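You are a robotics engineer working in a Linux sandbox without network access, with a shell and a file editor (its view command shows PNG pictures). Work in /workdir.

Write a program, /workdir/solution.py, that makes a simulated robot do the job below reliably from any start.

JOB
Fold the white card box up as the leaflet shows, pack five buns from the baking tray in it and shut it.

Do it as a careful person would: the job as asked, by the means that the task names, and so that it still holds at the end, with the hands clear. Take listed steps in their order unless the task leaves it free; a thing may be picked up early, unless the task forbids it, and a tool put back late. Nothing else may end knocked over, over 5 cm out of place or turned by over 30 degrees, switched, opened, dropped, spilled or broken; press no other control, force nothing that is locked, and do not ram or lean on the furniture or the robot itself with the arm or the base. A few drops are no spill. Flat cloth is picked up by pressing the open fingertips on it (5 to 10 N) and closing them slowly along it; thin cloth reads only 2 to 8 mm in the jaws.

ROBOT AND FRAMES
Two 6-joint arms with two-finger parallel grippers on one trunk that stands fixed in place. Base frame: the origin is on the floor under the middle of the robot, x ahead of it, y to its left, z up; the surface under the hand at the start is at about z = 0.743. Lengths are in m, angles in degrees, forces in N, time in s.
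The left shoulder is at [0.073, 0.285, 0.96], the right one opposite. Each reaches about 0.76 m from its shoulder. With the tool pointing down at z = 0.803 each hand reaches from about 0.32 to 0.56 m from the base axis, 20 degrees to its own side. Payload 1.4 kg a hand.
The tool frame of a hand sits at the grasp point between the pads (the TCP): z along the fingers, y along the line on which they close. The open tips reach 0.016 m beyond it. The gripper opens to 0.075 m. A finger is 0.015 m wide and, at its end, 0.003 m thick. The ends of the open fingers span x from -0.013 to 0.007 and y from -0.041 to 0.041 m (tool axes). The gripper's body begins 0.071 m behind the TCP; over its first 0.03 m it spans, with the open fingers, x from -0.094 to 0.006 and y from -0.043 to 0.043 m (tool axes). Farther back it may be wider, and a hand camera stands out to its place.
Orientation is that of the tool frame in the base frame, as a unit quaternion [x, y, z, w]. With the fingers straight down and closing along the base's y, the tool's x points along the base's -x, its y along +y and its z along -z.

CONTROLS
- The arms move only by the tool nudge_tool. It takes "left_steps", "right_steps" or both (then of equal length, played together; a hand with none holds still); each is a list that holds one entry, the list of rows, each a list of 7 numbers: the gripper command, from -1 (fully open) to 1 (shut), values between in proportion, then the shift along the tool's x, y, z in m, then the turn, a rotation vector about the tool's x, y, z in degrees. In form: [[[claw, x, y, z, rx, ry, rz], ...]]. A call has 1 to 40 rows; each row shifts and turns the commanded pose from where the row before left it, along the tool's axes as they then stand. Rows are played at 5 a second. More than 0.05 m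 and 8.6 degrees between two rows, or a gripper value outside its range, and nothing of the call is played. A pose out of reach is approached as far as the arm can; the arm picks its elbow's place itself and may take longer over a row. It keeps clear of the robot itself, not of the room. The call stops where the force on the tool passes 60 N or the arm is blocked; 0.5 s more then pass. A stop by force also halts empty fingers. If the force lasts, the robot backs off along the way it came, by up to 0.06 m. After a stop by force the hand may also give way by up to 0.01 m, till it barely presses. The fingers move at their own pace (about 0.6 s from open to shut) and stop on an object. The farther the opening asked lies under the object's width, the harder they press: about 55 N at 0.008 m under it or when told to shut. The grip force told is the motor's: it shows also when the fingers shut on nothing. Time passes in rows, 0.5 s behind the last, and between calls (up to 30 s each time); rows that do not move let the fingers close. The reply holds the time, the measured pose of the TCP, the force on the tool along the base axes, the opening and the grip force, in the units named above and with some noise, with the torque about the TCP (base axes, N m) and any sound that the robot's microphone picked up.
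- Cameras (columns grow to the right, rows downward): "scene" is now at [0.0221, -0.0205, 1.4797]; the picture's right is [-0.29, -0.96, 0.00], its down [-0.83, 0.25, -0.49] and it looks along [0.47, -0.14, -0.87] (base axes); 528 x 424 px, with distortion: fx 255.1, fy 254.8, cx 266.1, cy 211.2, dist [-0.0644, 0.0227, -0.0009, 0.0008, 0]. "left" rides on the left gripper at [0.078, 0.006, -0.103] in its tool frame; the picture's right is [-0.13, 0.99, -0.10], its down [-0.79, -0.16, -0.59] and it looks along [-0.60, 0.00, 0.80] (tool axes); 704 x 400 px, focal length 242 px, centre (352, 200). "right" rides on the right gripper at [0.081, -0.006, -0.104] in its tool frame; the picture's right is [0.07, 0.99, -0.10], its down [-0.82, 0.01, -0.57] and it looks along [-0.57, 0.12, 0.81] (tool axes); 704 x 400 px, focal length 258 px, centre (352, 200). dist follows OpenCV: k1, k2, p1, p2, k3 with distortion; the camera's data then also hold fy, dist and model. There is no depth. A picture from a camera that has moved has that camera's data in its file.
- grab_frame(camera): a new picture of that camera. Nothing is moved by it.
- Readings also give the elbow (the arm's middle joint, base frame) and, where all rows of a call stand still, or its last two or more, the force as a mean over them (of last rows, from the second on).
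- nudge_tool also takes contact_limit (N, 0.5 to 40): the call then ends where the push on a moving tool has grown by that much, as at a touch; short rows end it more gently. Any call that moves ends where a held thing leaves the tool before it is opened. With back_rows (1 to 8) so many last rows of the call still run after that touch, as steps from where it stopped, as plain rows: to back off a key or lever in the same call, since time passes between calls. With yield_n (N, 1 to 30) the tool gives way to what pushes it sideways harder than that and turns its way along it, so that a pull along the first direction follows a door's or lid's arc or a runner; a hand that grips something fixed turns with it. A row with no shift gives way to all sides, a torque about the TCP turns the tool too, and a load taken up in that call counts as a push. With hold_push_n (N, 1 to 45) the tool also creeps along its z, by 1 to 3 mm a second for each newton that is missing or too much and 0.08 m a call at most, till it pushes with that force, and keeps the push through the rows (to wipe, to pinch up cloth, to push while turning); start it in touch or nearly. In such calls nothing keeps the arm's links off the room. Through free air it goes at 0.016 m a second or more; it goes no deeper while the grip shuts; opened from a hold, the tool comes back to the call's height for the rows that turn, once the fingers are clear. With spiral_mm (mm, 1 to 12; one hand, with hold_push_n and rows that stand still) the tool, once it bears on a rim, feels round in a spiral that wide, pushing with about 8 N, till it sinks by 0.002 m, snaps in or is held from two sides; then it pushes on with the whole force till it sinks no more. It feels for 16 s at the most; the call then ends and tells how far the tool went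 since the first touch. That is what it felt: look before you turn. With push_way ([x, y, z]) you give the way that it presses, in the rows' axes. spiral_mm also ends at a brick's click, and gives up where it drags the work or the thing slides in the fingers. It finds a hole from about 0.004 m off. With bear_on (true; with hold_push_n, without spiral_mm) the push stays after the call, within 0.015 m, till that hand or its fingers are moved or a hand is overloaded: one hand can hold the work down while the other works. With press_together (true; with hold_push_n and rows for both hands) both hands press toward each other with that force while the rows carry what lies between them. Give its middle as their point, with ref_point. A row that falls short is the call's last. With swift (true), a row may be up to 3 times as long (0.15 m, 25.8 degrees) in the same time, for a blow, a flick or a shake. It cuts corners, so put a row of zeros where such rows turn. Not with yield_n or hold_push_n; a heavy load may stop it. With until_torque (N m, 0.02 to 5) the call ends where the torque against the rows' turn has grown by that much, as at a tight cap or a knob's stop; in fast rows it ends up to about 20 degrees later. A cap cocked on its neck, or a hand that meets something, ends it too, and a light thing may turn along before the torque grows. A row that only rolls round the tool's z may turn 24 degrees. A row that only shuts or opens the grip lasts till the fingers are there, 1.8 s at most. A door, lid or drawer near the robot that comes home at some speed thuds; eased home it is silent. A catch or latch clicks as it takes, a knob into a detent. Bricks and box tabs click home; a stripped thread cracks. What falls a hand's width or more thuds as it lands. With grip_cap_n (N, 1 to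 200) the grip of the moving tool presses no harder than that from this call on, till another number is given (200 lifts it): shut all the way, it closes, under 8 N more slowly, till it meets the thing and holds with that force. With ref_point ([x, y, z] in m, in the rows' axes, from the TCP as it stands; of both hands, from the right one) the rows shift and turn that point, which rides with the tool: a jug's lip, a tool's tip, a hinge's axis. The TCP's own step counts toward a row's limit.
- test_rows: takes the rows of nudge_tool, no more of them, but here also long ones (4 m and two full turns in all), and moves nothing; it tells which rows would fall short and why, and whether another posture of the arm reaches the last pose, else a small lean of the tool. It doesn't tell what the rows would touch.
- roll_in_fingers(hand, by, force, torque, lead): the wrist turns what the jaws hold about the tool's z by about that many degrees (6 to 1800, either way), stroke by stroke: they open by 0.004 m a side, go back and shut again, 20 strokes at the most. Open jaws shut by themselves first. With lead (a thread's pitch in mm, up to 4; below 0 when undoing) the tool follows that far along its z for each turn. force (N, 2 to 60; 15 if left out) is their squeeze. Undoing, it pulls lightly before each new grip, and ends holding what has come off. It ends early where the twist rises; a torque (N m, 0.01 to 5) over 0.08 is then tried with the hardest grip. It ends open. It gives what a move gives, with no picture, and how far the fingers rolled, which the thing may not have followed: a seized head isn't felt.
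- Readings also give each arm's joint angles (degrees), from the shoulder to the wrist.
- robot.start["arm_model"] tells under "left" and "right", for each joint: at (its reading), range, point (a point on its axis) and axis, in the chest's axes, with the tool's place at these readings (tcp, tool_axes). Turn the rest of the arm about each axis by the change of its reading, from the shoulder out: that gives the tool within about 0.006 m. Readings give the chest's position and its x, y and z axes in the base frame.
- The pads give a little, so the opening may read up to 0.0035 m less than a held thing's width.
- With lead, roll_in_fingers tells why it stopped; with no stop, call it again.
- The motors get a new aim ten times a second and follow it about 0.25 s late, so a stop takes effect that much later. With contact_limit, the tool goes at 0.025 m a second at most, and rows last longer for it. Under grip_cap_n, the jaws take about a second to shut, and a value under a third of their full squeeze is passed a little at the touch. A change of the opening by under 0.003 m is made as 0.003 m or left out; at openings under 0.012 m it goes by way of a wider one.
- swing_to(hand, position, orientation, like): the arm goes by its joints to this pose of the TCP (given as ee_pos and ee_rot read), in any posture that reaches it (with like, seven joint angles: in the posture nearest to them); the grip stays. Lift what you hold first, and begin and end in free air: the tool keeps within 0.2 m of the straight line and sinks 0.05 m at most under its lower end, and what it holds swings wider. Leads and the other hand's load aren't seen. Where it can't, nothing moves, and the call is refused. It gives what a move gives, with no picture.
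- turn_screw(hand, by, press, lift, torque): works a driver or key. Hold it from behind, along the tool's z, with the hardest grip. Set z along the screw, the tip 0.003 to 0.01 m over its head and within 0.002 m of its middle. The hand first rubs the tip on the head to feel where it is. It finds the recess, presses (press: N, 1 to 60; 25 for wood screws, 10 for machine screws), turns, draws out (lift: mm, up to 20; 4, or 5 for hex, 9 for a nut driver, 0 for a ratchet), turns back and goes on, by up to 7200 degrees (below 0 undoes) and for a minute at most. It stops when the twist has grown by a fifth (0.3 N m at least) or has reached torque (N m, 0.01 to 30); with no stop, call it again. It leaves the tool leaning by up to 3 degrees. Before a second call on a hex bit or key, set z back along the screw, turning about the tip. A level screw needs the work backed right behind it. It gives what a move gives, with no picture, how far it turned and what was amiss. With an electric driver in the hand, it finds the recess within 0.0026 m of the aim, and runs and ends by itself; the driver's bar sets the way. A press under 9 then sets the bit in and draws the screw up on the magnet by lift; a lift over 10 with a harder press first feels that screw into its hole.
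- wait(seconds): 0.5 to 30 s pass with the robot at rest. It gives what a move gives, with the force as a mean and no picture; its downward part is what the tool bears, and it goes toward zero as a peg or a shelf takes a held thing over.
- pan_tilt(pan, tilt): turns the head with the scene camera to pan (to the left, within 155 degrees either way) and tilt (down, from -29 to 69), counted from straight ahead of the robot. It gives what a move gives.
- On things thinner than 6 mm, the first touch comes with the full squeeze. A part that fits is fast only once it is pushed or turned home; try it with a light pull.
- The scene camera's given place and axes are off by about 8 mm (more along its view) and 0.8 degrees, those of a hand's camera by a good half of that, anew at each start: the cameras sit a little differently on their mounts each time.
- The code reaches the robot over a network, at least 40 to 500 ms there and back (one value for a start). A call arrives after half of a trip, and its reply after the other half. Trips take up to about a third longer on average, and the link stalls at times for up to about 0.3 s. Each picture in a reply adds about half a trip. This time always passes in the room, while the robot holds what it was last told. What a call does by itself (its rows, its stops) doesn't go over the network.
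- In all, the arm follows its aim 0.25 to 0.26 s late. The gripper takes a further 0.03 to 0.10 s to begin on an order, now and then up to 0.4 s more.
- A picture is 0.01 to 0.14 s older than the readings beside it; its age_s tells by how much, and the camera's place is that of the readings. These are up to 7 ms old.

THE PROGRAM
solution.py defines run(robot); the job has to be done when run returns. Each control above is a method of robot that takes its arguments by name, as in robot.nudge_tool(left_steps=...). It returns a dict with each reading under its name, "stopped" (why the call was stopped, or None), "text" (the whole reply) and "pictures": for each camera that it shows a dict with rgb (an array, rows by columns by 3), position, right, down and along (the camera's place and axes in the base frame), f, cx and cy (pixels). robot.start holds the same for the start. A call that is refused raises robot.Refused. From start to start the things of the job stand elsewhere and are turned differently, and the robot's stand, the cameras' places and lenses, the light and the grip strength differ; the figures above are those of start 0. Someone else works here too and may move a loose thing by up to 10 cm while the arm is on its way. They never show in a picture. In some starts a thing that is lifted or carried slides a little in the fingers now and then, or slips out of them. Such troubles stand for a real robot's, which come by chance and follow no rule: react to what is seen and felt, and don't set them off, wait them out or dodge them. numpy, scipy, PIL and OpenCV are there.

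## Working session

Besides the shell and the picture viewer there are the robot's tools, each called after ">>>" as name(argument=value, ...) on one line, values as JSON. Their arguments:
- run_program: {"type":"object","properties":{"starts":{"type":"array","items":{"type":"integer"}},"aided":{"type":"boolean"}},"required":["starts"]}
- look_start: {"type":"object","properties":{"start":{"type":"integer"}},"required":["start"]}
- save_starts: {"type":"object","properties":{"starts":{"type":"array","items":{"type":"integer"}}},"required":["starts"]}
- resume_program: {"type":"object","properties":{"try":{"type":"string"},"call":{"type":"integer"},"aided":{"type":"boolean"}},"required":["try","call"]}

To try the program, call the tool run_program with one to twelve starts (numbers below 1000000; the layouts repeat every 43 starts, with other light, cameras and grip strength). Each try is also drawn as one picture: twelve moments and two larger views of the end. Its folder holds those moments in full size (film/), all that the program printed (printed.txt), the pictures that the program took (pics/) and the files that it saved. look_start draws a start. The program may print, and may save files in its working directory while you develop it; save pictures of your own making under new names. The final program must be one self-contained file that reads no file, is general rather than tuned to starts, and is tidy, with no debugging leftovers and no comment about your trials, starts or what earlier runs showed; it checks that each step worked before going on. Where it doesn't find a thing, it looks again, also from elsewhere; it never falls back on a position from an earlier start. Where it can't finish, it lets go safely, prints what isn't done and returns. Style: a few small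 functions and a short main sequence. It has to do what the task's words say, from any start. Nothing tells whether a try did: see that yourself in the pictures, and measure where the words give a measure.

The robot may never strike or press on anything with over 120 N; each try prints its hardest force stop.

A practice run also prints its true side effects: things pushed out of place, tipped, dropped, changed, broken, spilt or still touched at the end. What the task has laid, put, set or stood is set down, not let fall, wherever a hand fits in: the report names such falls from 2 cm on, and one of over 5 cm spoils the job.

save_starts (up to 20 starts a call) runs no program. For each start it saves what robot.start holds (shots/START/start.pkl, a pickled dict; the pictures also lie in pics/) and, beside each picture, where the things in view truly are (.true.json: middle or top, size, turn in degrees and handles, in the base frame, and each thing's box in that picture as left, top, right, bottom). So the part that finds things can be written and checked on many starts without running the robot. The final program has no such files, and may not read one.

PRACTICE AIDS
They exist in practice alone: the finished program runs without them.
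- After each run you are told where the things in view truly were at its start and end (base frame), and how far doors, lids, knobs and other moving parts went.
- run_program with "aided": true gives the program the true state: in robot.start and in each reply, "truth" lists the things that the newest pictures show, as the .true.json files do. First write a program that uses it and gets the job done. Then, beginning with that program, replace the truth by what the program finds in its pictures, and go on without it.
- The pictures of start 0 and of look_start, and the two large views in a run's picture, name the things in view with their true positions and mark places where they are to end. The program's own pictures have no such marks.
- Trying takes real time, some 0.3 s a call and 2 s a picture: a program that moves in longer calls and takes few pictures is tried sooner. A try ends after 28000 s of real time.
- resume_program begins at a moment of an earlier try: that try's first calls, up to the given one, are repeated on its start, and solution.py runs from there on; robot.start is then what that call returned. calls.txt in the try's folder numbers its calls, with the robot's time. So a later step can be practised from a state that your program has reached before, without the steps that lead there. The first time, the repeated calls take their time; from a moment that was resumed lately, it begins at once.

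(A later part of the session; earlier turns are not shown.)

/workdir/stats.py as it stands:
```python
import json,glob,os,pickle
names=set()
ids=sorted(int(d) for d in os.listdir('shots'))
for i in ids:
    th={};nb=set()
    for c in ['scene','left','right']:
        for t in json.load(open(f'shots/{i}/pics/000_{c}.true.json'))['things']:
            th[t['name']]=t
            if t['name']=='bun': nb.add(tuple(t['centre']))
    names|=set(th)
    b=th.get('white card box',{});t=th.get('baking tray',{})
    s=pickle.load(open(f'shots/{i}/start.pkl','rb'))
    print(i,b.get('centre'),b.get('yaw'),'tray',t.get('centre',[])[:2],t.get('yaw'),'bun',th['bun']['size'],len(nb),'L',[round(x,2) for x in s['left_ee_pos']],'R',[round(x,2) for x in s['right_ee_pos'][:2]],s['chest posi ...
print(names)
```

```bash
cd /workdir && python3 stats.py | tail -27 | cut -c1-120
```

```text
20 [0.273, 0.279, 0.732] 8.0 tray [0.427, -0.092] -9.0 bun [0.049, 0.051, 0.025] 5 L [0.35, 0.19, 0.97] R [0.32, -0.08] 
21 [0.466, 0.193, 0.738] -29.0 tray [0.43, -0.175] -124.0 bun [0.051, 0.054, 0.026] 5 L [0.36, 0.15, 0.95] R [0.38, -0.1
22 [0.502, 0.28, 0.732] 21.0 tray [0.458, -0.12] -115.0 bun [0.047, 0.05, 0.028] 5 L [0.31, 0.13, 0.99] R [0.26, -0.46] 
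23 [0.41, 0.1, 0.749] 1.0 tray [0.438, -0.225] -89.0 bun [0.046, 0.048, 0.027] 5 L [0.27, 0.05, 0.96] R [0.31, -0.24] 0.
24 [0.464, 0.272, 0.737] 21.0 tray [0.443, -0.153] 93.0 bun [0.048, 0.05, 0.027] 5 L [0.31, 0.11, 0.95] R [0.25, -0.48] 
25 [0.469, 0.213, 0.737] 12.0 tray [] None bun [0.048, 0.05, 0.027] 5 L [0.36, 0.17, 0.95] R [0.32, -0.54] 0.9601 [242, 
26 [0.402, 0.148, 0.745] -10.0 tray [] None bun [0.049, 0.052, 0.026] 5 L [0.32, 0.1, 0.98] R [0.29, -0.16] 0.96 [317, 2
27 [0.477, -0.01, 0.743] 2.0 tray [0.525, -0.35] 4.0 bun [0.047, 0.05, 0.028] 5 L [0.27, -0.02, 0.98] R [0.32, -0.31] 0.
28 [0.538, 0.15, 0.745] 36.0 tray [] None bun [0.053, 0.056, 0.024] 5 L [0.31, 0.13, 0.96] R [0.31, -0.54] 0.96 [261, 27
29 [0.449, 0.125, 0.748] 10.0 tray [0.438, -0.223] -174.0 bun [0.048, 0.051, 0.025] 5 L [0.27, 0.04, 0.96] R [0.36, -0.2
30 [0.473, 0.163, 0.741] -16.0 tray [] None bun [0.053, 0.055, 0.025] 5 L [0.26, 0.07, 0.98] R [0.29, -0.56] 0.96 [280, 
31 [0.452, 0.213, 0.734] 9.0 tray [0.46, -0.134] 74.0 bun [0.052, 0.054, 0.025] 5 L [0.3, 0.14, 0.99] R [0.35, -0.18] 0.
32 [0.443, 0.144, 0.738] 1.0 tray [0.399, -0.237] 105.0 bun [0.046, 0.049, 0.028] 5 L [0.27, 0.01, 0.95] R [0.29, -0.26]
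33 [0.28, 0.274, 0.735] 4.0 tray [0.394, -0.105] -90.0 bun [0.049, 0.052, 0.025] 5 L [0.3, 0.15, 1.02] R [0.27, -0.44] 0
34 [0.36, 0.313, 0.736] 30.0 tray [0.439, -0.156] 110.0 bun [0.049, 0.052, 0.026] 5 L [0.36, 0.16, 0.95] R [0.36, -0.16]
35 [0.476, 0.144, 0.743] -10.0 tray [0.551, -0.214] -57.0 bun [0.048, 0.05, 0.025] 5 L [0.26, 0.07, 1.0] R [0.34, -0.25]
36 [0.425, 0.32, 0.75] 9.0 tray [] None bun [0.05, 0.053, 0.027] 5 L [0.31, 0.24, 0.99] R [0.29, -0.42] 0.96 [294, 257, 
37 [0.503, 0.263, 0.732] 18.0 tray [0.598, -0.149] 42.0 bun [0.048, 0.05, 0.025] 5 L [0.26, 0.07, 0.98] R [0.29, -0.16] 
38 [0.452, 0.233, 0.739] 16.0 tray [0.382, -0.166] 165.0 bun [0.052, 0.055, 0.027] 5 L [0.31, 0.11, 0.95] R [0.32, -0.53
39 [0.382, 0.194, 0.735] 2.0 tray [] None bun [0.053, 0.056, 0.028] 5 L [0.3, 0.13, 0.98] R [0.25, -0.47] 0.96 [315, 255
40 [0.422, 0.095, 0.732] 20.0 tray [0.533, -0.212] 94.0 bun [0.053, 0.056, 0.027] 5 L [0.32, 0.09, 0.94] R [0.38, -0.32]
41 [0.299, 0.17, 0.735] 0.0 tray [0.375, -0.18] 91.0 bun [0.047, 0.05, 0.026] 5 L [0.26, 0.08, 1.01] R [0.34, -0.19] 0.9
42 [0.447, 0.217, 0.74] -6.0 tray [0.458, -0.102] -94.0 bun [0.051, 0.053, 0.028] 5 L [0.36, 0.16, 0.95] R [0.31, -0.12]
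43 [0.449, 0.038, 0.744] -4.0 tray [0.371, -0.322] 125.0 bun [0.048, 0.05, 0.025] 5 L [0.27, -0.03, 0.98] R [0.31, -0.37
44 [0.439, 0.219, 0.732] -8.0 tray [0.429, -0.183] -9.0 bun [0.048, 0.05, 0.025] 5 L [0.32, 0.09, 0.94] R [0.36, -0.16] 
45 [0.338, 0.261, 0.738] 18.0 tray [0.378, -0.099] 137.0 bun [0.051, 0.053, 0.024] 5 L [0.3, 0.14, 0.97] R [0.32, -0.09]
{'white card box left back ear', 'white card box right front ear', 'white card box', 'white card box right back ear', 'b
```

```bash
cd /workdir && cat > lib0.py <<'E'
import pickle
import numpy as np
import cv2
from scipy.spatial.transform import Rotation as Rot


def unit(v):
    v = np.asarray(v, float)
    return v / np.linalg.norm(v)


def turn(axis, deg):
    return Rot.from_rotvec(unit(axis) * np.radians(deg)).as_matrix()


X, Y, Z = np.eye(3)
DOWN = np.diag([-1.0, 1.0, -1.0])


def cam_axes(p):
    return np.array([p["right"], p["down"], p["along"]], float).T


def cam_K(p):
    return np.array([[p["f"], 0, p["cx"]], [0, p.get("fy", p["f"]), p["cy"]], [0, 0, 1.0]]), np.array(p.get("dist", [0] * 5), float)


def project(p, pts):
    K, d = cam_K(p)
    c = (np.asarray(pts, float).reshape(-1, 3) - p["position"]) @ cam_axes(p)
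    x, y = c[:, 0] / c[:, 2], c[:, 1] / c[:, 2]
    r2 = x * x + y * y
    k = 1 + d[0] * r2 + d[1] * r2 ** 2 + d[4] * r2 ** 3
    u = x * k + 2 * d[2] * x * y + d[3] * (r2 + 2 * x * x)
    v = y * k + d[2] * (r2 + 2 * y * y) + 2 * d[3] * x * y
    uv = np.c_[K[0, 0] * u + K[0, 2], K[1, 1] * v + K[1, 2]]
    uv[c[:, 2] < 0.01] = -1e4
    return uv


def rays(p, uv):
    K, d = cam_K(p)
    n = cv2.undistortPoints(np.asarray(uv, float).reshape(-1, 1, 2), K, d).reshape(-1, 2)
    return np.c_[n, np.ones(len(n))] @ cam_axes(p).T


def on_plane(p, uv, z):
    r = rays(p, uv)
    return p["position"] + r * ((z - p["position"][2]) / r[:, 2])[:, None]


class Kin:
    def __init__(self, start, side):
        m = start["arm_model"][side]
        self.use = [0, 1, 3, 4, 5, 6]
        C = np.array(start["chest axes"]).T
        c = np.array(start["chest position"])
        self.at = np.array(m["at"])[self.use]
        self.range = np.array(m["range"])[self.use]
        self.point = np.array(m["point"])[self.use] @ C.T + c
        self.axis = np.array(m["axis"])[self.use] @ C.T
        self.axis /= np.linalg.norm(self.axis, axis=1)[:, None]
        self.tcp = C @ m["tcp"] + c
        self.R = Rot.from_matrix(C @ np.array(m["tool_axes"]).T).as_matrix()

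    def fk(self, q):
        R, t = np.eye(3), np.zeros(3)
        pts, axs = [], []
        rs = Rot.from_rotvec(self.axis * np.radians(q - self.at)[:, None]).as_matrix()
        for p, a, r in zip(self.point, self.axis, rs):
            pts.append(R @ p + t)
            axs.append(R @ a)
            t = R @ (p - r @ p) + t
            R = R @ r
        return R @ self.tcp + t, R @ self.R, np.array(pts), np.array(axs)

    def ik(self, p, R, q=None, n=60):
        q = (self.at if q is None else np.array(q, float)).copy()
        for _ in range(n):
            pp, RR, pts, axs = self.fk(q)
            e = np.r_[p - pp, 0.2 * Rot.from_matrix(R @ RR.T).as_rotvec()]
            if np.linalg.norm(e) < 1e-4:
                break
            J = np.r_[np.cross(axs, pp - pts).T, 0.2 * axs.T]
            dq = np.degrees(np.linalg.solve(J.T @ J + 1e-4 * np.eye(6), J.T @ e))
            q = np.clip(q + dq * min(1, 20 / np.abs(dq).max()), self.range[:, 0], self.range[:, 1])
        return q, np.linalg.norm(e)
E
python3 - <<'E'
import sys; sys.path.insert(0,'/workdir')
from lib0 import *
s=pickle.load(open('/workdir/shots/0/start.pkl','rb'))
p=s['pictures']['scene']
print(on_plane(p,[[145,140],[255,140],[131,57],[255,63]],0.743))
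print(on_plane(p,[[131,57],[255,63]],0.743+0.25))
print(on_plane(s['pictures']['left'],[[298,292],[440,285]],0.743))
k=Kin(s,'right')
np.set_printoptions(precision=4,suppress=True)
for a in k.fk(np.array([0,0,90,0,90,0.])): print(a)
E
```

```text
[[ 0.87513447  0.23139153  0.743     ]
 [ 0.74238034 -0.19160765  0.743     ]
 [ 1.52463078  0.27513562  0.743     ]
 [ 1.26319857 -0.33526205  0.743     ]]
[[ 1.01474522  0.17481133  0.993     ]
 [ 0.84203033 -0.22844718  0.993     ]]
[[ 0.65895214 -0.13939252  0.743     ]
 [ 0.72382329  0.18249186  0.743     ]]
[ 0.5653 -0.3001  1.2399]
[[ 0.0001  0.0003  1.    ]
 [-0.      1.     -0.0003]
 [-1.     -0.      0.0001]]
[[ 0.06   -0.2999  0.9189]
 [ 0.08   -0.2999  0.9598]
 [ 0.0799 -0.2999  1.2238]
 [ 0.325  -0.3     1.2838]
 [ 0.3989 -0.3     1.3233]
 [ 0.4343 -0.3     1.2839]]
[[ 0.      0.      1.    ]
 [ 0.0004  1.      0.    ]
 [ 0.0004  1.     -0.    ]
 [ 0.0004  1.     -0.    ]
 [ 0.0001 -0.     -1.    ]
 [ 1.     -0.0003  0.0001]]
```

```bash
cd /workdir && cat > e1.py <<'E'

def pose(r, side):
    return np.array(r[side + "_ee_pos"]), Rot.from_quat(r[side + "_ee_rot"]).as_matrix()


def rows_to(p0, R0, p1, R1, claw, step=0.03, ang=7.0):
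    rv = Rot.from_matrix(R0.T @ R1).as_rotvec()
    n = int(max(1, np.ceil(np.linalg.norm(p1 - p0) / step), np.ceil(np.degrees(np.linalg.norm(rv)) / ang)))
    out = []
    for i in range(n):
        R = R0 @ Rot.from_rotvec(rv * i / n).as_matrix()
        out.append([float(v) for v in (claw, *(R.T @ (p1 - p0) / n), *np.degrees(rv / n))])
    return out


def run(robot):
    st = {"r": robot.start}
    log = []
    def go(side, p, R, claw=-1):
        rows = rows_to(*pose(st["r"], side), np.array(p), R, claw)
        st["r"] = robot.nudge_tool(**{side + "_steps": [rows]})
        q, Q = pose(st["r"], side)
        print(side, p, q - p, np.degrees(Rot.from_matrix(Q @ R.T).as_rotvec()).round(1), st["r"]["stopped"], list(st["r"]["pictures"]))
    def snap(c):
        log.append(robot.grab_frame(camera=c))
    go("left", [0.58, 0.0, 0.92], turn(Z, -12) @ turn(Y, -30) @ DOWN)
    print(st["r"]["text"])
    snap("left")
    print(log[-1].keys(), log[-1]["text"])
    for y, x in ((0.12, 0.68), (0.03, 0.66), (-0.06, 0.64)):
        for z in (0.93, 0.86):
            go("left", [x - (0.93 - z) * 0.5, y, z], turn(Z, -12) @ turn(Y, -40) @ DOWN)
            snap("left")
    go("left", [0.55, 0.05, 0.86], turn(Y, -30) @ DOWN)
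    for y in (-0.08, 0.05, 0.18, 0.32):
        go("left", [0.42, y, 0.86], DOWN)
        snap("left")
    go("left", [0.15, 0.6, 0.96], turn(Z, 70) @ DOWN)
    robot.pan_tilt(pan=10, tilt=60)
    snap("scene")
    pickle.dump(log, open("log.pkl", "wb"))
E
cat lib0.py e1.py > solution.py
```

```text
(no output)
```

>>> run_program(starts=[0], aided=true)

```text
start 0: the program ran to its end; ended at 29 s after 26 calls; force stops 0; side effects: none; picture: runs/004_start0/film.png
truly, at the start (base frame, m): white card box middle [0.449, 0.038, 0.744], turned -4.0 degrees; bun middle [0.418, -0.237, 0.759], turned -158.0 degrees; white card box inside top [0.449, 0.04, 0.746], turned -4.0 degrees; bun middle [0.327, -0.416, 0.759], turned 102.0 degrees; bun middle [0.479, -0.296, 0.759], turned 156.0 degrees; bun middle [0.349, -0.343, 0.759], turned -112.0 degrees; bun middle [0.258, -0.351, 0.759], turned -38.0 degrees; baking tray middle [0.371, -0.322, 0.748], turned 125.0 degrees; white card box left side middle [0.333, 0.045, 0.744], turned to 0.0 degrees (shut 90.0, open 0.0); white card box left front ear middle [0.326, -0.077, 0.744], turned to -0.0 degrees (shut 90.0, open 0.0); white card box left back ear middle [0.341, 0.166, 0.744], turned to 0.0 degrees (shut 90.0, open 0.0); white card box front wall middle [0.442, -0.083, 0.744], turned to -0.0 degrees (shut 90.0, open 0.0); white card box wall top middle [0.44, -0.111, 0.744], turned to -0.0 degrees (shut 90.0, open 0.0); white card box inner wall middle [0.438, -0.138, 0.744], turned to 0.0 degrees (shut 90.0, open 0.0); white card box back wall middle [0.457, 0.159, 0.744], turned to -0.0 degrees (shut 90.0, open 0.0); white card box right side middle [0.565, 0.031, 0.744],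 turned to 0.0 degrees (shut 90.0, open 0.0)
truly, at the end (base frame, m): white card box middle [0.449, 0.038, 0.744], turned -4.0 degrees; bun middle [0.418, -0.237, 0.759], turned -158.0 degrees; white card box inside top [0.449, 0.04, 0.746], turned -4.0 degrees; bun middle [0.327, -0.416, 0.759], turned 102.0 degrees; bun middle [0.479, -0.296, 0.759], turned 156.0 degrees; bun middle [0.349, -0.343, 0.759], turned -112.0 degrees; bun middle [0.258, -0.351, 0.759], turned -38.0 degrees; baking tray middle [0.371, -0.322, 0.748], turned 125.0 degrees; white card box inner wall middle [0.438, -0.138, 0.744], turned to 0.0 degrees (shut 90.0, open 0.0); white card box left front ear middle [0.326, -0.077, 0.744], turned to -0.0 degrees (shut 90.0, open 0.0); white card box wall top middle [0.44, -0.111, 0.744], turned to -0.0 degrees (shut 90.0, open 0.0); white card box front wall middle [0.442, -0.083, 0.744], turned to -0.0 degrees (shut 90.0, open 0.0); white card box right front ear middle [0.557, -0.091, 0.744], turned to -0.0 degrees (shut 90.0, open 0.0); white card box left side middle [0.333, 0.045, 0.744], turned to 0.0 degrees (shut 90.0, open 0.0); white card box left lid wing middle [0.358, 0.285, 0.744], turned to 0.0 degrees (shut 90.0, open 0.0); white card box lid flap middle [0.471, 0.386, 0.744], turned to 0.0 degrees (shut 90.0, open 0.0)
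truly, parts that move: white card box left side turns from 90 (shut) to 0 (open) degrees: 0 at the start, 0 to 0 on the way, 0 at the end; white card box left front ear turns from 90 (shut) to 0 (open) degrees: -0 at the start, -0 to -0 on the way, -0 at the end; white card box left back ear turns from 90 (shut) to 0 (open) degrees: 0 at the start, 0 to 0 on the way, 0 at the end; white card box front wall turns from 90 (shut) to 0 (open) degrees: -0 at the start, -0 to -0 on the way, -0 at the end; white card box wall top turns from 90 (shut) to 0 (open) degrees: -0 at the start, -0 to -0 on the way, -0 at the end; white card box inner wall turns from 90 (shut) to 0 (open) degrees: 0 at the start, 0 to 0 on the way, 0 at the end; white card box back wall turns from 90 (shut) to 0 (open) degrees: -0 at the start, -0 to -0 on the way, -0 at the end; white card box right side turns from 90 (shut) to 0 (open) degrees: 0 at the start, 0 to 0 on the way, 0 at the end
left [0.58, 0.0, 0.92] [-0.0568  0.0017  0.0082] [0.3 5.2 1.9] None []
t: 2.7
left_ee_pos: [0.5232, 0.0017, 0.9282]
left_ee_rot: [0.084, 0.973, -0.025, 0.214]
left_force: [-1.6, -0.3, -0.1]
left_ft_torque: [-0.02, 0.0, -0.01]
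left_gripper_width: 0.0749
left_grasp_force: 0.1
left_joint angles: [33.8, 64.7, 0.0, 17.5, 74.5, 99.1, 22.1]
left_elbow: [0.2751, 0.1561, 1.073]
left hand out of reach, approached as far as the arm can: row 10 (row 10: the arm can't take that pose from this posture; short by 0.029 m and 3.0 degrees)
right_ee_pos: [0.3116, -0.3186, 0.9557]
right_ee_rot: [-0.003, 1.0, 0.002, 0.002]
right_force: [-0.1, 0.3, 0.9]
right_ft_torque: [-0.02, 0.02, 0.0]
right_gripper_width: 0.0749
right_grasp_force: 0.0
right_joint angles: [-3.7, 5.3, 0.0, 104.5, 69.9, 89.8, -4.0]
right_elbow: [0.1042, -0.3028, 1.2231]
left joints allow a turn about the tool's z of: [0.0, -90.0]
chest position: [0.0001, 0.0001, 0.9598]
chest axes: [[1.0, 0.0, 0.0], [0.0, 1.0, 0.0], [0.0, 0.0, 1.0]]
head pan, tilt: [-16.7, 60.6]
dict_keys(['stopped', 'text', 'taken', 'truth', 'pictures']) taken
left [0.68, 0.12, 0.93] [-0.0919 -0.0673 -0.0081] [1.9 8.7 1.5] None []
left [0.645, 0.12, 0.86] [ 0.001  -0.0017  0.002 ] [-0.6 -0.1  0.1] None []
left [0.66, 0.03, 0.93] [-0.0071  0.0439 -0.0298] [-0.2 -0.5 -0.3] None []
left [0.625, 0.03, 0.86] [-0.0008  0.0011 -0.0044] [0.1 0.5 0.1] None []
left [0.64, -0.06, 0.93] [-0.0107  0.072  -0.0532] [-0.4 -0.3  0.1] None []
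left [0.605, -0.06, 0.86] [0.02   0.0652 0.0116] [-0.2  0.1  0.1] None []
left [0.55, 0.05, 0.86] [-0.0007 -0.0003 -0.004 ] [ 0.3  0.2 -0.3] None []
left [0.42, -0.08, 0.86] [0.0538 0.0586 0.0037] [  0.1 -13.4   0. ] None []
left [0.42, 0.05, 0.86] [-0.0013 -0.0006 -0.0049] [0.  0.7 0.1] None []
left [0.42, 0.18, 0.86] [ 0.001  -0.0024  0.001 ] [0.  0.3 0.3] None []
left [0.42, 0.32, 0.86] [ 0.0009  0.0012 -0.0016] [ 0.  -0.1 -0.1] None []
left [0.15, 0.6, 0.96] [0.001  0.0005 0.0006] [-0.3 -0.4 -0.4] None []
```

```bash
cd /workdir; ls runs/004_start0 runs/004_start0/*/ | head -70; head -c 1500 runs/004_start0/calls.txt; cat > mont.py <<'E'
import sys,cv2,numpy as np
out,cols,scale=sys.argv[1],int(sys.argv[2]),float(sys.argv[3])
ims=[cv2.imread(f) for f in sys.argv[4:]]
h=max(i.shape[0] for i in ims);w=max(i.shape[1] for i in ims)
ims=[cv2.copyMakeBorder(i,0,h-i.shape[0],0,w-i.shape[1],0) for i in ims]
ims=[cv2.resize(i,None,fx=scale,fy=scale,interpolation=cv2.INTER_AREA if scale<1 else cv2.INTER_CUBIC) for i in ims]
for i,f in zip(ims,sys.argv[4:]): cv2.putText(i,f.split('/')[-1][:-4],(3,14),0,0.5,(0,255,0),1)
while len(ims)%cols: ims.append(ims[0]*0)
cv2.imwrite(out,np.vstack([np.hstack(ims[j:j+cols]) for j in range(0,len(ims),cols)]))
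E
python3 mont.py v/a.png 2 1 $(ls runs/004_start0/pics/*left.png | sed -n 2,9p)
```

```text
runs/004_start0:
calls.txt
film
film.png
log.pkl
pics
printed.txt
solution.py

runs/004_start0/film/:
00_0s.png
01_7s.png
02_7s.png
03_12s.png
04_17s.png
05_17s.png
06_23s.png
07_23s.png
08_28s.png
09_28s.png
10_28s.png
11_29s.png

runs/004_start0/pics/:
000_left.json
000_left.png
000_right.json
000_right.png
000_scene.json
000_scene.png
002_left.json
002_left.png
004_left.json
004_left.png
007_left.json
007_left.png
009_left.json
009_left.png
011_left.json
011_left.png
014_left.json
014_left.png
016_left.json
016_left.png
019_left.json
019_left.png
022_left.json
022_left.png
024_left.json
024_left.png
027_left.json
027_left.png
031_scene.json
031_scene.png
1 2.7 s nudge_tool
2 3.0 s grab_frame
3 4.6 s nudge_tool
4 4.8 s grab_frame
5 6.5 s nudge_tool
6 6.8 s grab_frame
7 8.3 s nudge_tool
8 8.6 s grab_frame
9 10.3 s nudge_tool
10 10.6 s grab_frame
11 11.7 s nudge_tool
12 11.9 s grab_frame
13 13.0 s nudge_tool
14 13.2 s grab_frame
15 14.7 s nudge_tool
16 16.6 s nudge_tool
17 16.8 s grab_frame
18 18.3 s nudge_tool
19 18.6 s grab_frame
20 20.4 s nudge_tool
21 20.7 s grab_frame
22 22.6 s nudge_tool
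23 22.8 s grab_frame
24 26.5 s nudge_tool
25 28.1 s pan_tilt
26 28.3 s grab_frame
```

View /workdir/v/a.png

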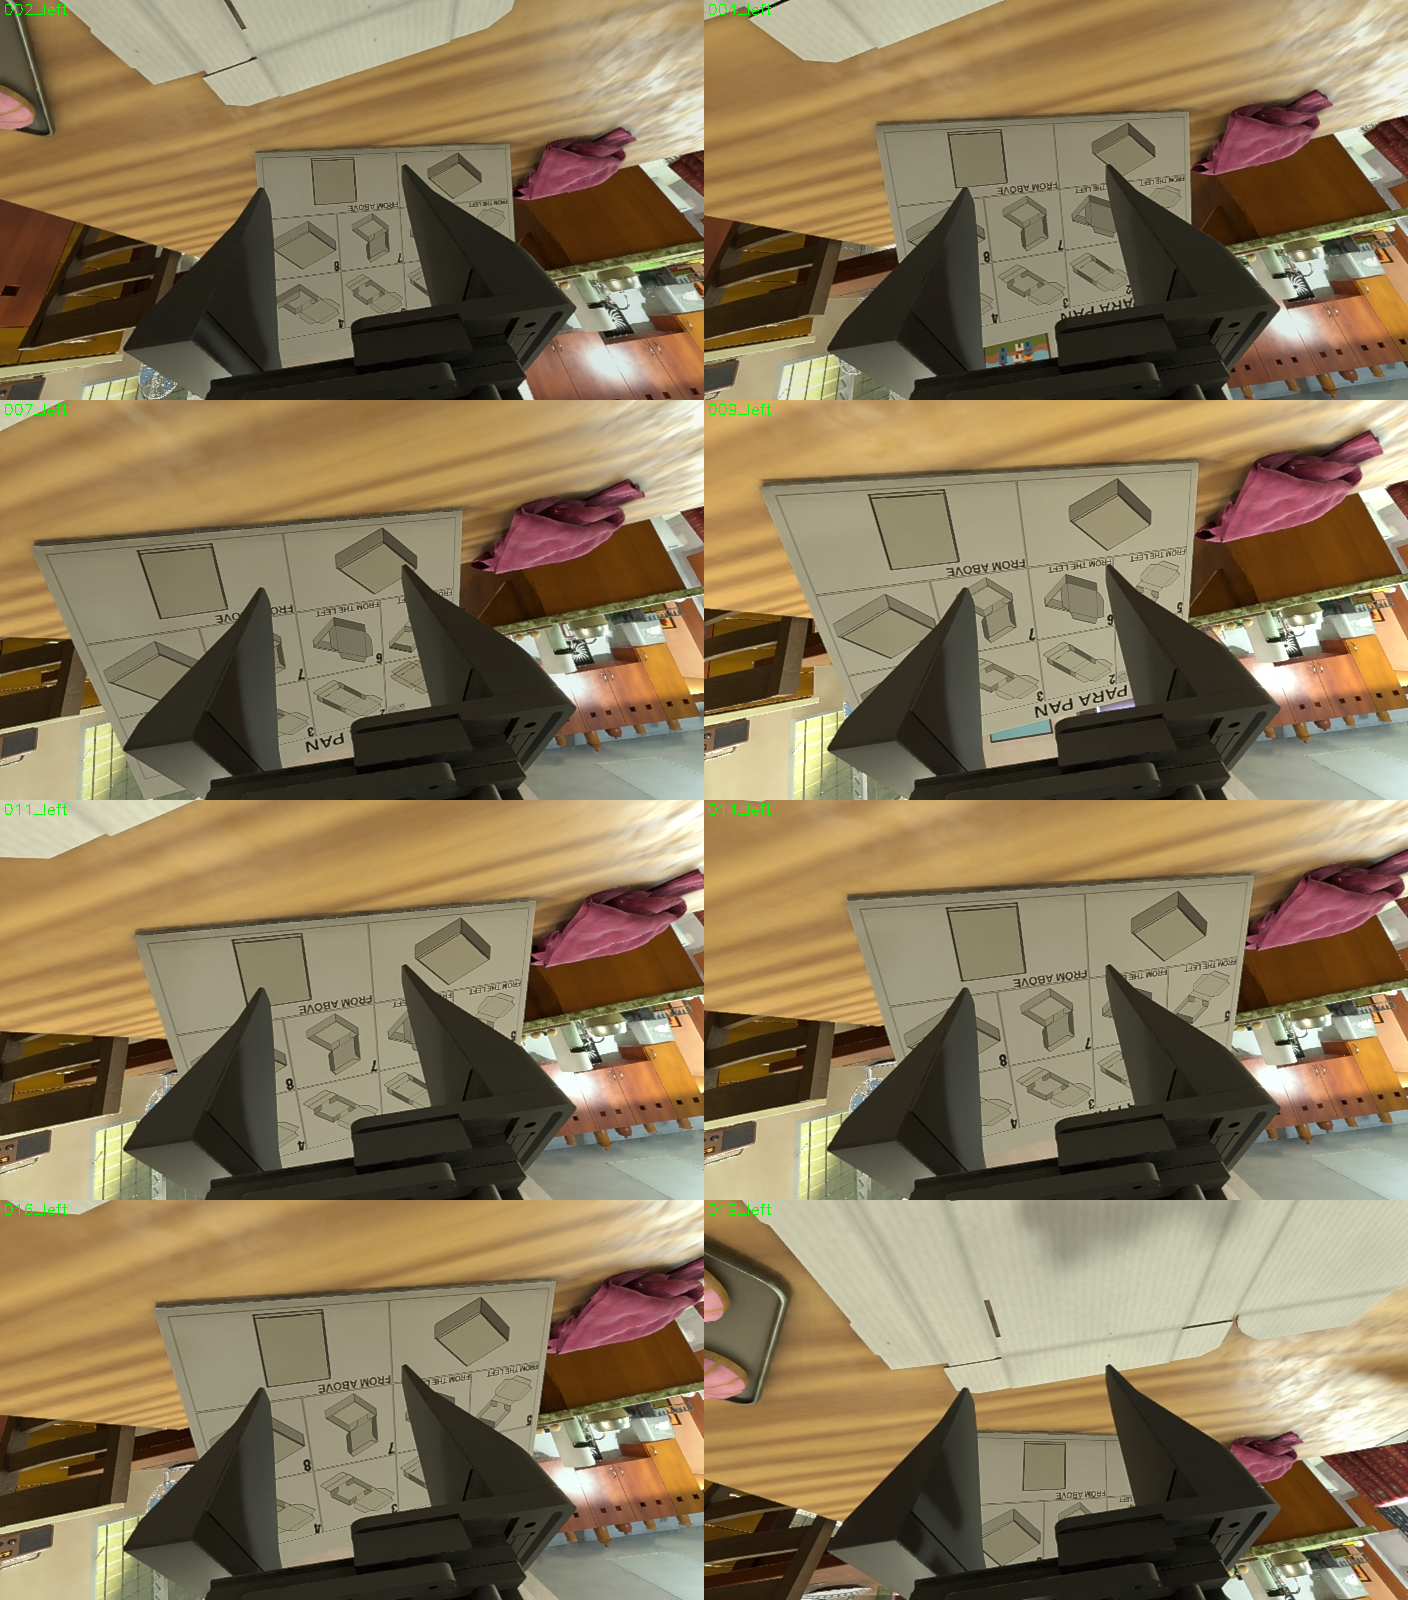

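View /workdir/runs/004_start0/film.png

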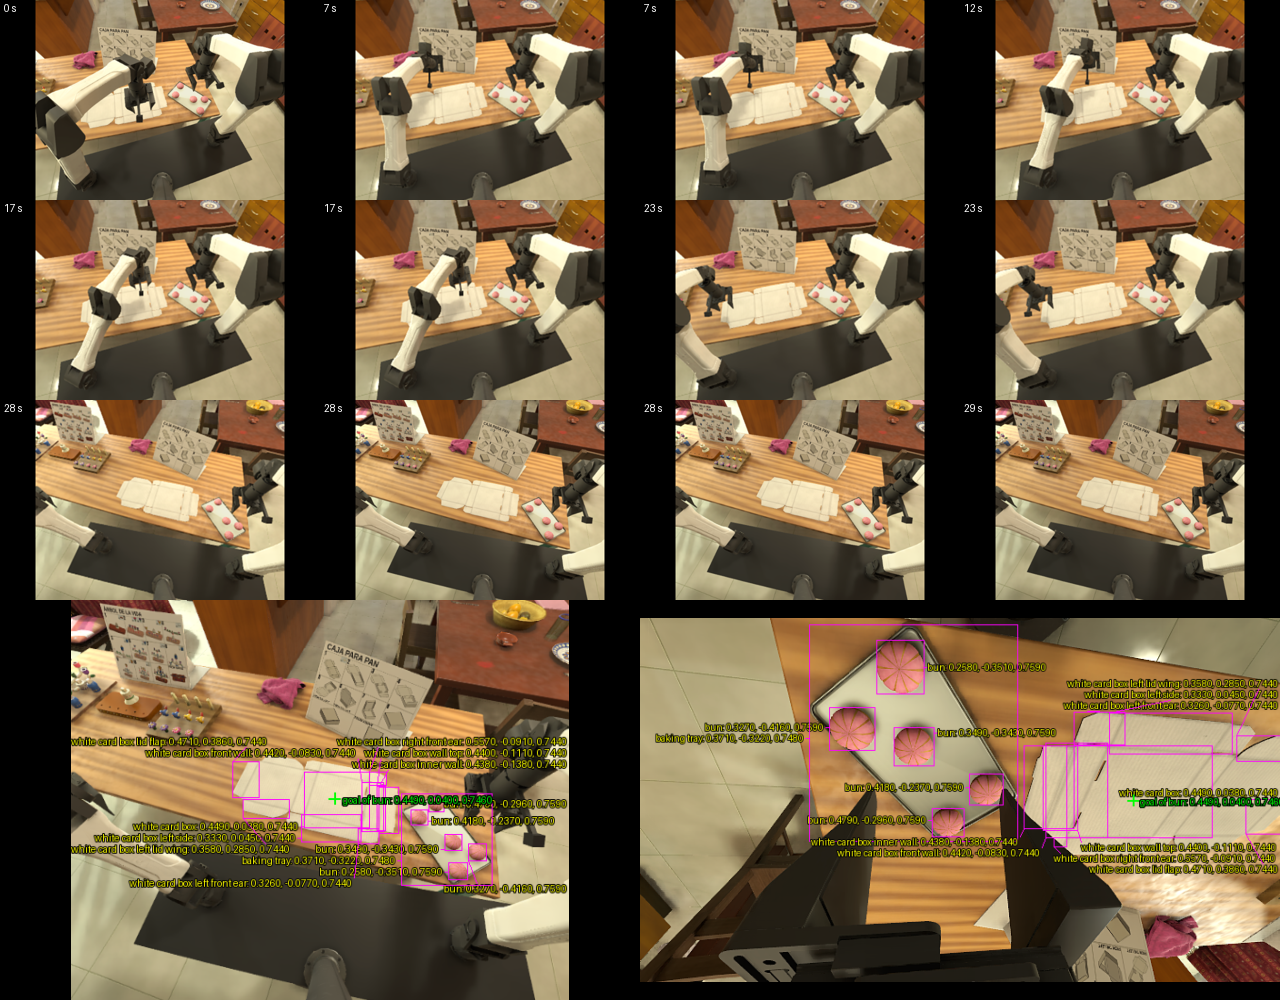

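```bash
cd /workdir && python3 - <<'E'
import cv2,numpy as np
def crop(n,x0,y0,w,h):
    im=cv2.imread(f'runs/004_start0/pics/{n}_left.png')[y0:y0+h,x0:x0+w][::-1,::-1]
    im=cv2.resize(im,(520,430),interpolation=cv2.INTER_LANCZOS4)
    return np.clip((im.astype(float)-50)*2,0,255).astype(np.uint8)
ims=[crop('007',360,235,100,83),crop('009',325,228,100,83),crop('014',300,250,100,83),crop('002',262,265,100,83),crop('014',450,155,100,83),crop('007',295,200,100,83),crop('014',295,180,100,83),crop('009',130,185,110,90),crop('009',355,70,100,83)]
cv2.imwrite('v/a.png',np.vstack([np.hstack(ims[i:i+3]) for i in (0,3,6)]))
E
```

```text
(no output)
```

View /workdir/v/a.png

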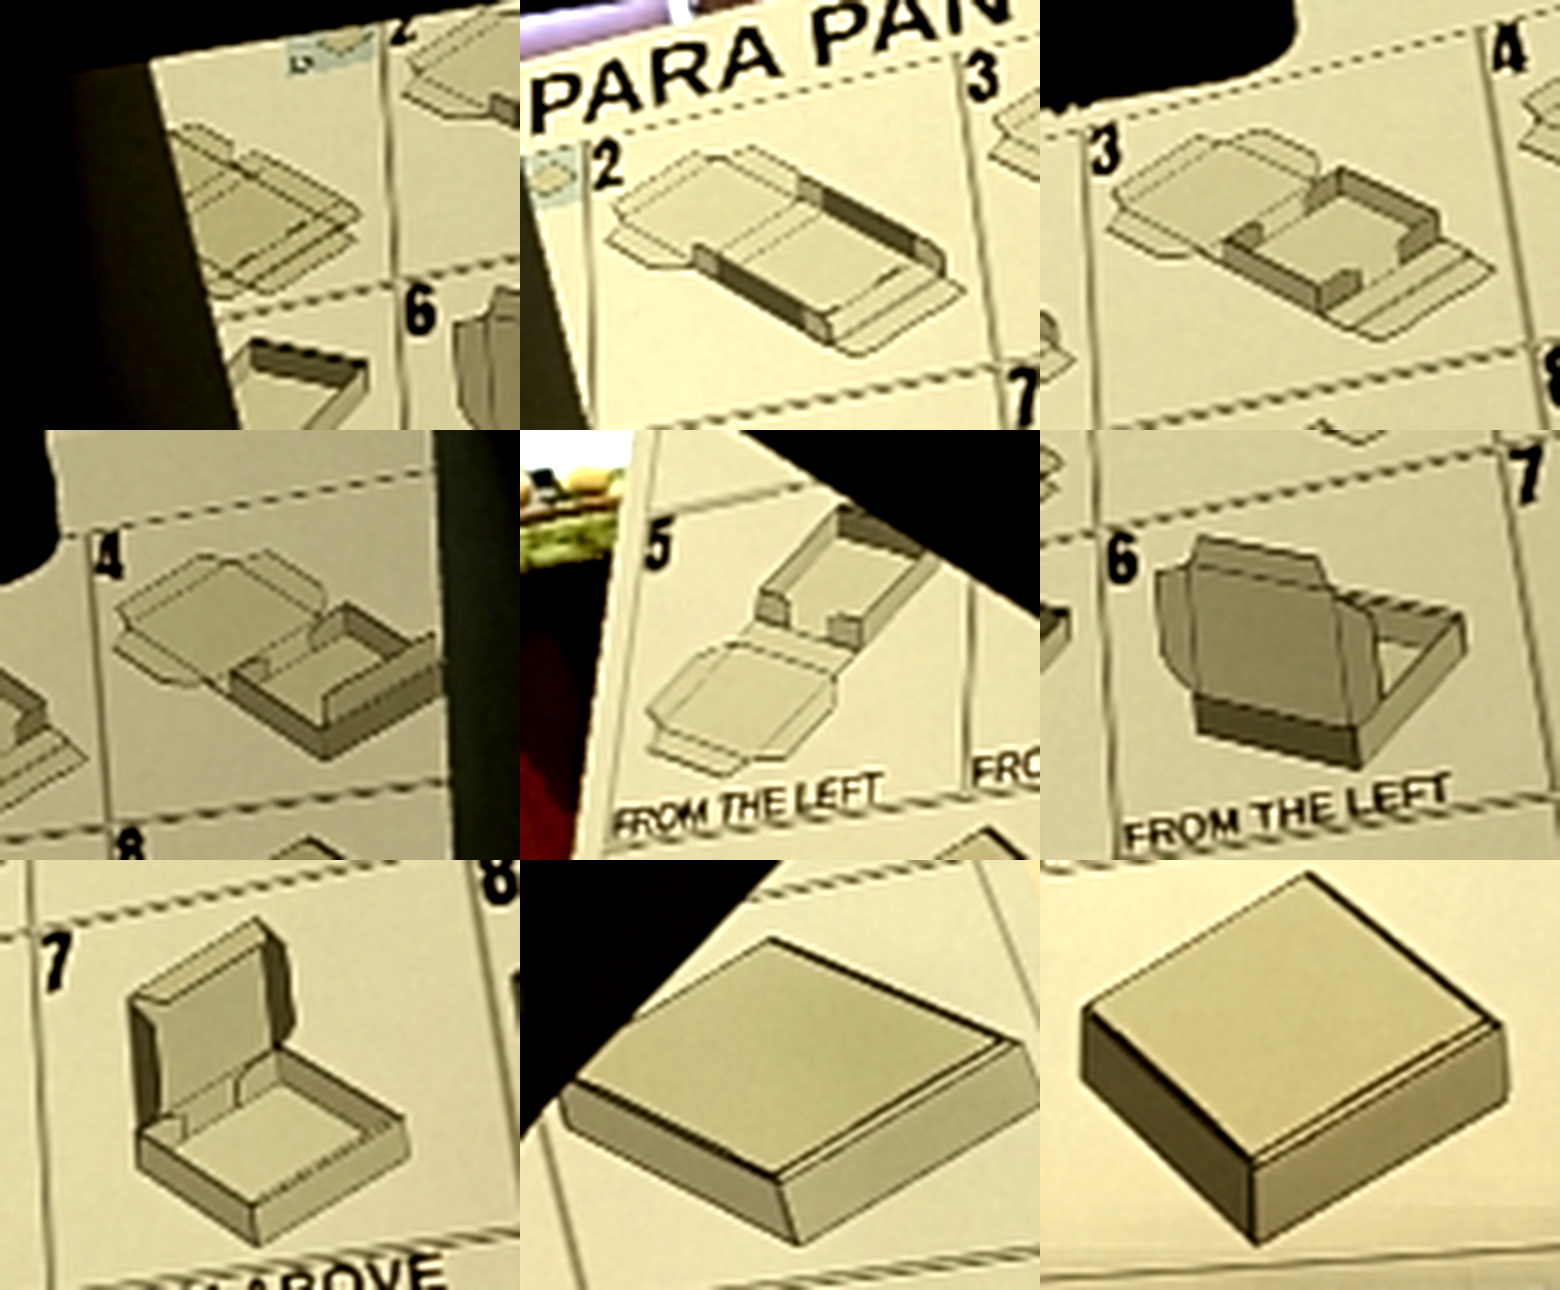

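```bash
cd /workdir && python3 - <<'E'
from lib0 import *
import json,os
# part geometry in the box frame, over all saved starts
acc={}
for i in range(43):
    th={}
    for c in ['scene','left','right']:
        for t in json.load(open(f'shots/{i}/pics/000_{c}.true.json'))['things']: th[t['name']]=t
    if i==0:
        for r in pickle.load(open('runs/004_start0/log.pkl','rb')):
            for t in r['truth']: th[t['name']]=t
    b=th['white card box']; c=np.array(b['centre'])
    if 'white card box inner wall' not in th: continue
    d=c-th['white card box inner wall']['centre']; yaw=np.degrees(np.arctan2(-d[0],d[1]))
    R=turn(Z,yaw)
    for n,t in th.items():
        if 'pivot' in t: acc.setdefault(n,[]).append(np.r_[(t['centre']-c)@R,(t['pivot']-c)@R,(t.get('handles',[c])[0]-c)@R])
np.set_printoptions(precision=1,suppress=True,linewidth=150)
for n,a in acc.items(): print(n,len(a),np.mean(a,0)*1000)
log=pickle.load(open('runs/004_start0/log.pkl','rb'))
R=turn(Z,-3.5);c=np.array([0.449,0.038,0.746])
ims=[]
for r in log[-5:-1]:
    p=list(r['pictures'].values())[0]
    u,v=np.meshgrid(np.arange(0.42,-0.25,-0.001),np.arange(0.2,-0.2,-0.001))
    P=np.c_[v.ravel(),u.ravel(),0*u.ravel()]@R.T+c
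    uv=project(p,P).reshape(*u.shape,2).astype(np.float32)
    ims.append(cv2.remap(p['rgb'][...,::-1].copy(),uv,None,cv2.INTER_CUBIC))
cv2.imwrite('v/a.png',np.vstack([np.hstack(ims[:2]),np.hstack(ims[2:])]))
E
```

```text
white card box left side 39 [-116.2    0.1    0.   -91.5    0.1    0.     0.     0.     0. ]
white card box left front ear 40 [-116.  -122.4    0.  -116.8  -93.2    0.  -106.  -145.1    0. ]
white card box left back ear 34 [-115.8  120.8    0.  -116.7   93.3    0.  -106.   141.8    0. ]
white card box front wall 41 [   0.  -121.3    0.     0.   -96.6    0.     0.     0.     0. ]
white card box wall top 41 [  -0.  -149.2    0.    -0.  -145.6    0.     0.     0.     0. ]
white card box inner wall 41 [  -0.  -176.6    0.     0.  -152.3    0.     0.  -192.7    0. ]
white card box back wall 34 [  0.2 121.2   0.    0.2  96.5   0.    0.    0.    0. ]
white card box right side 28 [116.3  -0.1   0.   91.6  -0.    0.    0.    0.    0. ]
white card box right front ear 31 [ 116.  -122.4    0.   116.8  -93.2    0.   111.8 -145.3    0. ]
white card box right back ear 3 [115.8 121.2   0.  116.4  93.1   0.  111.5 141.9   0. ]
white card box right lid wing 1 [106.2 241.1   0.   87.3 237.9   0.  119.5 251.9   0. ]
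white card box lid 1 [  0.2 237.5   0.   -0.1 146.3   0.    0.    0.    0. ]
white card box left lid wing 7 [-105.8  240.5    0.   -86.8  237.5    0.  -119.9  252.1    0. ]
white card box lid flap 1 [  0.2 348.7   0.   -0.5 328.6   0.   -0.6 361.7   0. ]
```

View /workdir/v/a.png

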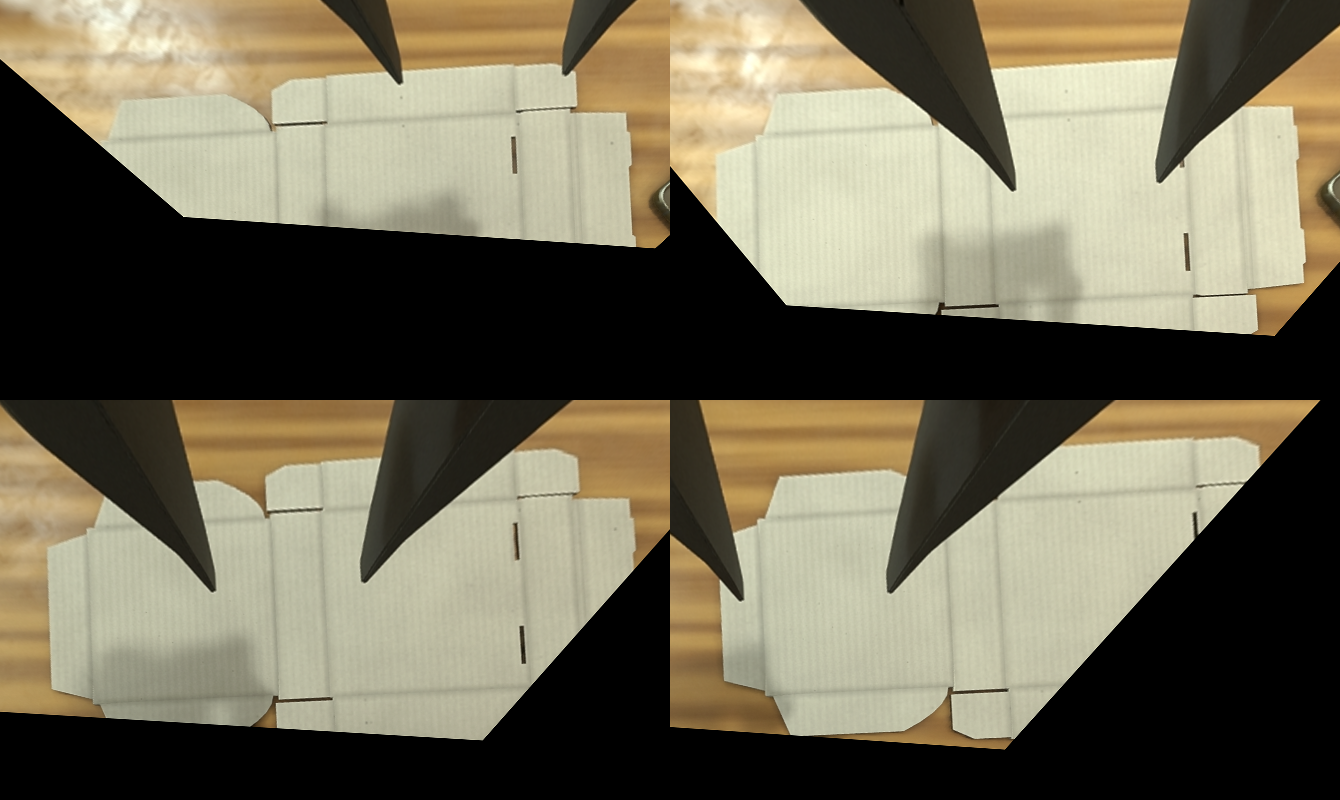

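```bash
cd /workdir && which gcc cc g++ clang; cat > lib1.py <<'E'


def pose(r, side):
    return np.array(r[side + "_ee_pos"]), Rot.from_quat(r[side + "_ee_rot"]).as_matrix()


def rows_to(p0, R0, p1, R1, claw, step=0.03, ang=7.0, n=None):
    rv = Rot.from_matrix(R0.T @ R1).as_rotvec()
    n = n or int(max(1, np.ceil(np.linalg.norm(p1 - p0) / step - 1e-6), np.ceil(np.degrees(np.linalg.norm(rv)) / ang)))
    out = []
    for i in range(n):
        R = R0 @ Rot.from_rotvec(rv * i / n).as_matrix()
        out.append([float(v) for v in (claw, *(R.T @ (p1 - p0) / n), *np.degrees(rv / n))])
    return out


LOG = []
np.set_printoptions(precision=1, suppress=True, linewidth=170)


class Arm:
    def __init__(self, robot, side):
        self.robot, self.side, self.r = robot, side, robot.start
        self.p, self.R = pose(self.r, side)
        self.claw = 1 - self.r[side + "_gripper_width"] / 0.0375
        self.claw = float(np.clip(self.claw, -1, 1))

    def path(self, pts, step=0.03, ang=7.0, hold=0, say=True, **kw):
        rows = []
        for p, R, claw in pts:
            p = self.p if p is None else np.array(p, float)
            R = self.R if R is None else R
            self.claw = self.claw if claw is None else claw
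            rows += rows_to(self.p, self.R, p, R, self.claw, step, ang)
            self.p, self.R = p, R
        rows += [[self.claw] + [0] * 6] * hold
        for i in range(0, len(rows), 40):
            self.r = self.robot.nudge_tool(**{self.side + "_steps": [rows[i:i + 40]]}, **kw)
        LOG.append(dict(self.r, cmd=(self.side, self.p, self.R)))
        if say:
            self.say()

    def go(self, p=None, R=None, claw=None, **kw):
        self.path([(p, R, claw)], **kw)

    def say(self, r=None):
        r = r or self.r
        q, Q = pose(r, self.side)
        extra = [l for l in r["text"].split("\n") if not l.startswith(("t:", "left_", "right_", "chest", "head", "left joints", "right joints"))]
        print(len(LOG), self.side[0], "cmd", self.p * 1000, "err", (q - self.p) * 1000, np.degrees(Rot.from_matrix(Q @ self.R.T).as_rotvec()), "F", np.array(r[self.side + "_force"]), "w", round(r[self.side + "_gripper_width"] * 1000, 1), r["stopped"] or "", *extra)


def snap(robot, c, say=False):
    r = robot.grab_frame(camera=c)
    LOG.append(r)
    if say and "truth" in r:
        out = []
        for t in r["truth"]:
            if t["name"] == "white card box":
                out.append(f"box {t['centre']} {t['yaw']} tilt {t['tilt']}")
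            elif "now" in t and abs(t["now"]) > 0:
                out.append(f"{t['name'][15:]} {t['now']}")
        print(len(LOG), "   T:", "; ".join(out))
    return r


def run(robot):
    try:
        main(robot)
    finally:
        pickle.dump(LOG, open("log.pkl", "wb"))
E
cat > e2.py <<'E'


def main(robot):
    L, R = Arm(robot, "left"), Arm(robot, "right")
    L.go([0.42, 0.20, 0.80], DOWN, 1)
    for _ in range(2):
        L.go()
    for z in (0.77, 0.765, 0.76, 0.755, 0.75, 0.745, 0.74, 0.74, 0.74):
        L.go([0.42, 0.20, z], step=0.005)
    R.go(R.p + [0, 0, 0.02])
    L.say(R.r)
    L.go([0.42, 0.20, 0.80])
    for d in (X, Y, Z):
        for s in (1, 1, 1, 1, -1, -1, -1, -1):
            L.go(L.p + d * s * 0.002)
    L.go([0.42, 0.20, 0.74], contact_limit=3)
    L.p, _ = pose(L.r, "left")
    L.go()
    L.go([0.42, 0.20, 0.80])
    # look at the left gripper with the right camera
    R.go([0.36, -0.05, 0.93], turn(Z, 70) @ turn(Y, -35) @ DOWN)
    for yaw, claw in ((-110, 1), (-110, -1), (-65, -1), (-20, 1), (25, 1), (70, 1), (70, -1)):
        L.go([0.385, 0.03, 0.90], turn(Z, yaw) @ DOWN, claw, hold=3)
        snap(robot, "right")
    L.go(claw=1, hold=3)
    snap(robot, "left")
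E
cat lib0.py lib1.py e2.py > solution.py
```

```text
which: no gcc in (/usr/local/sbin:/usr/local/bin:/usr/sbin:/usr/bin:/sbin:/bin)
which: no cc in (/usr/local/sbin:/usr/local/bin:/usr/sbin:/usr/bin:/sbin:/bin)
which: no g++ in (/usr/local/sbin:/usr/local/bin:/usr/sbin:/usr/bin:/sbin:/bin)
which: no clang in (/usr/local/sbin:/usr/local/bin:/usr/sbin:/usr/bin:/sbin:/bin)
```

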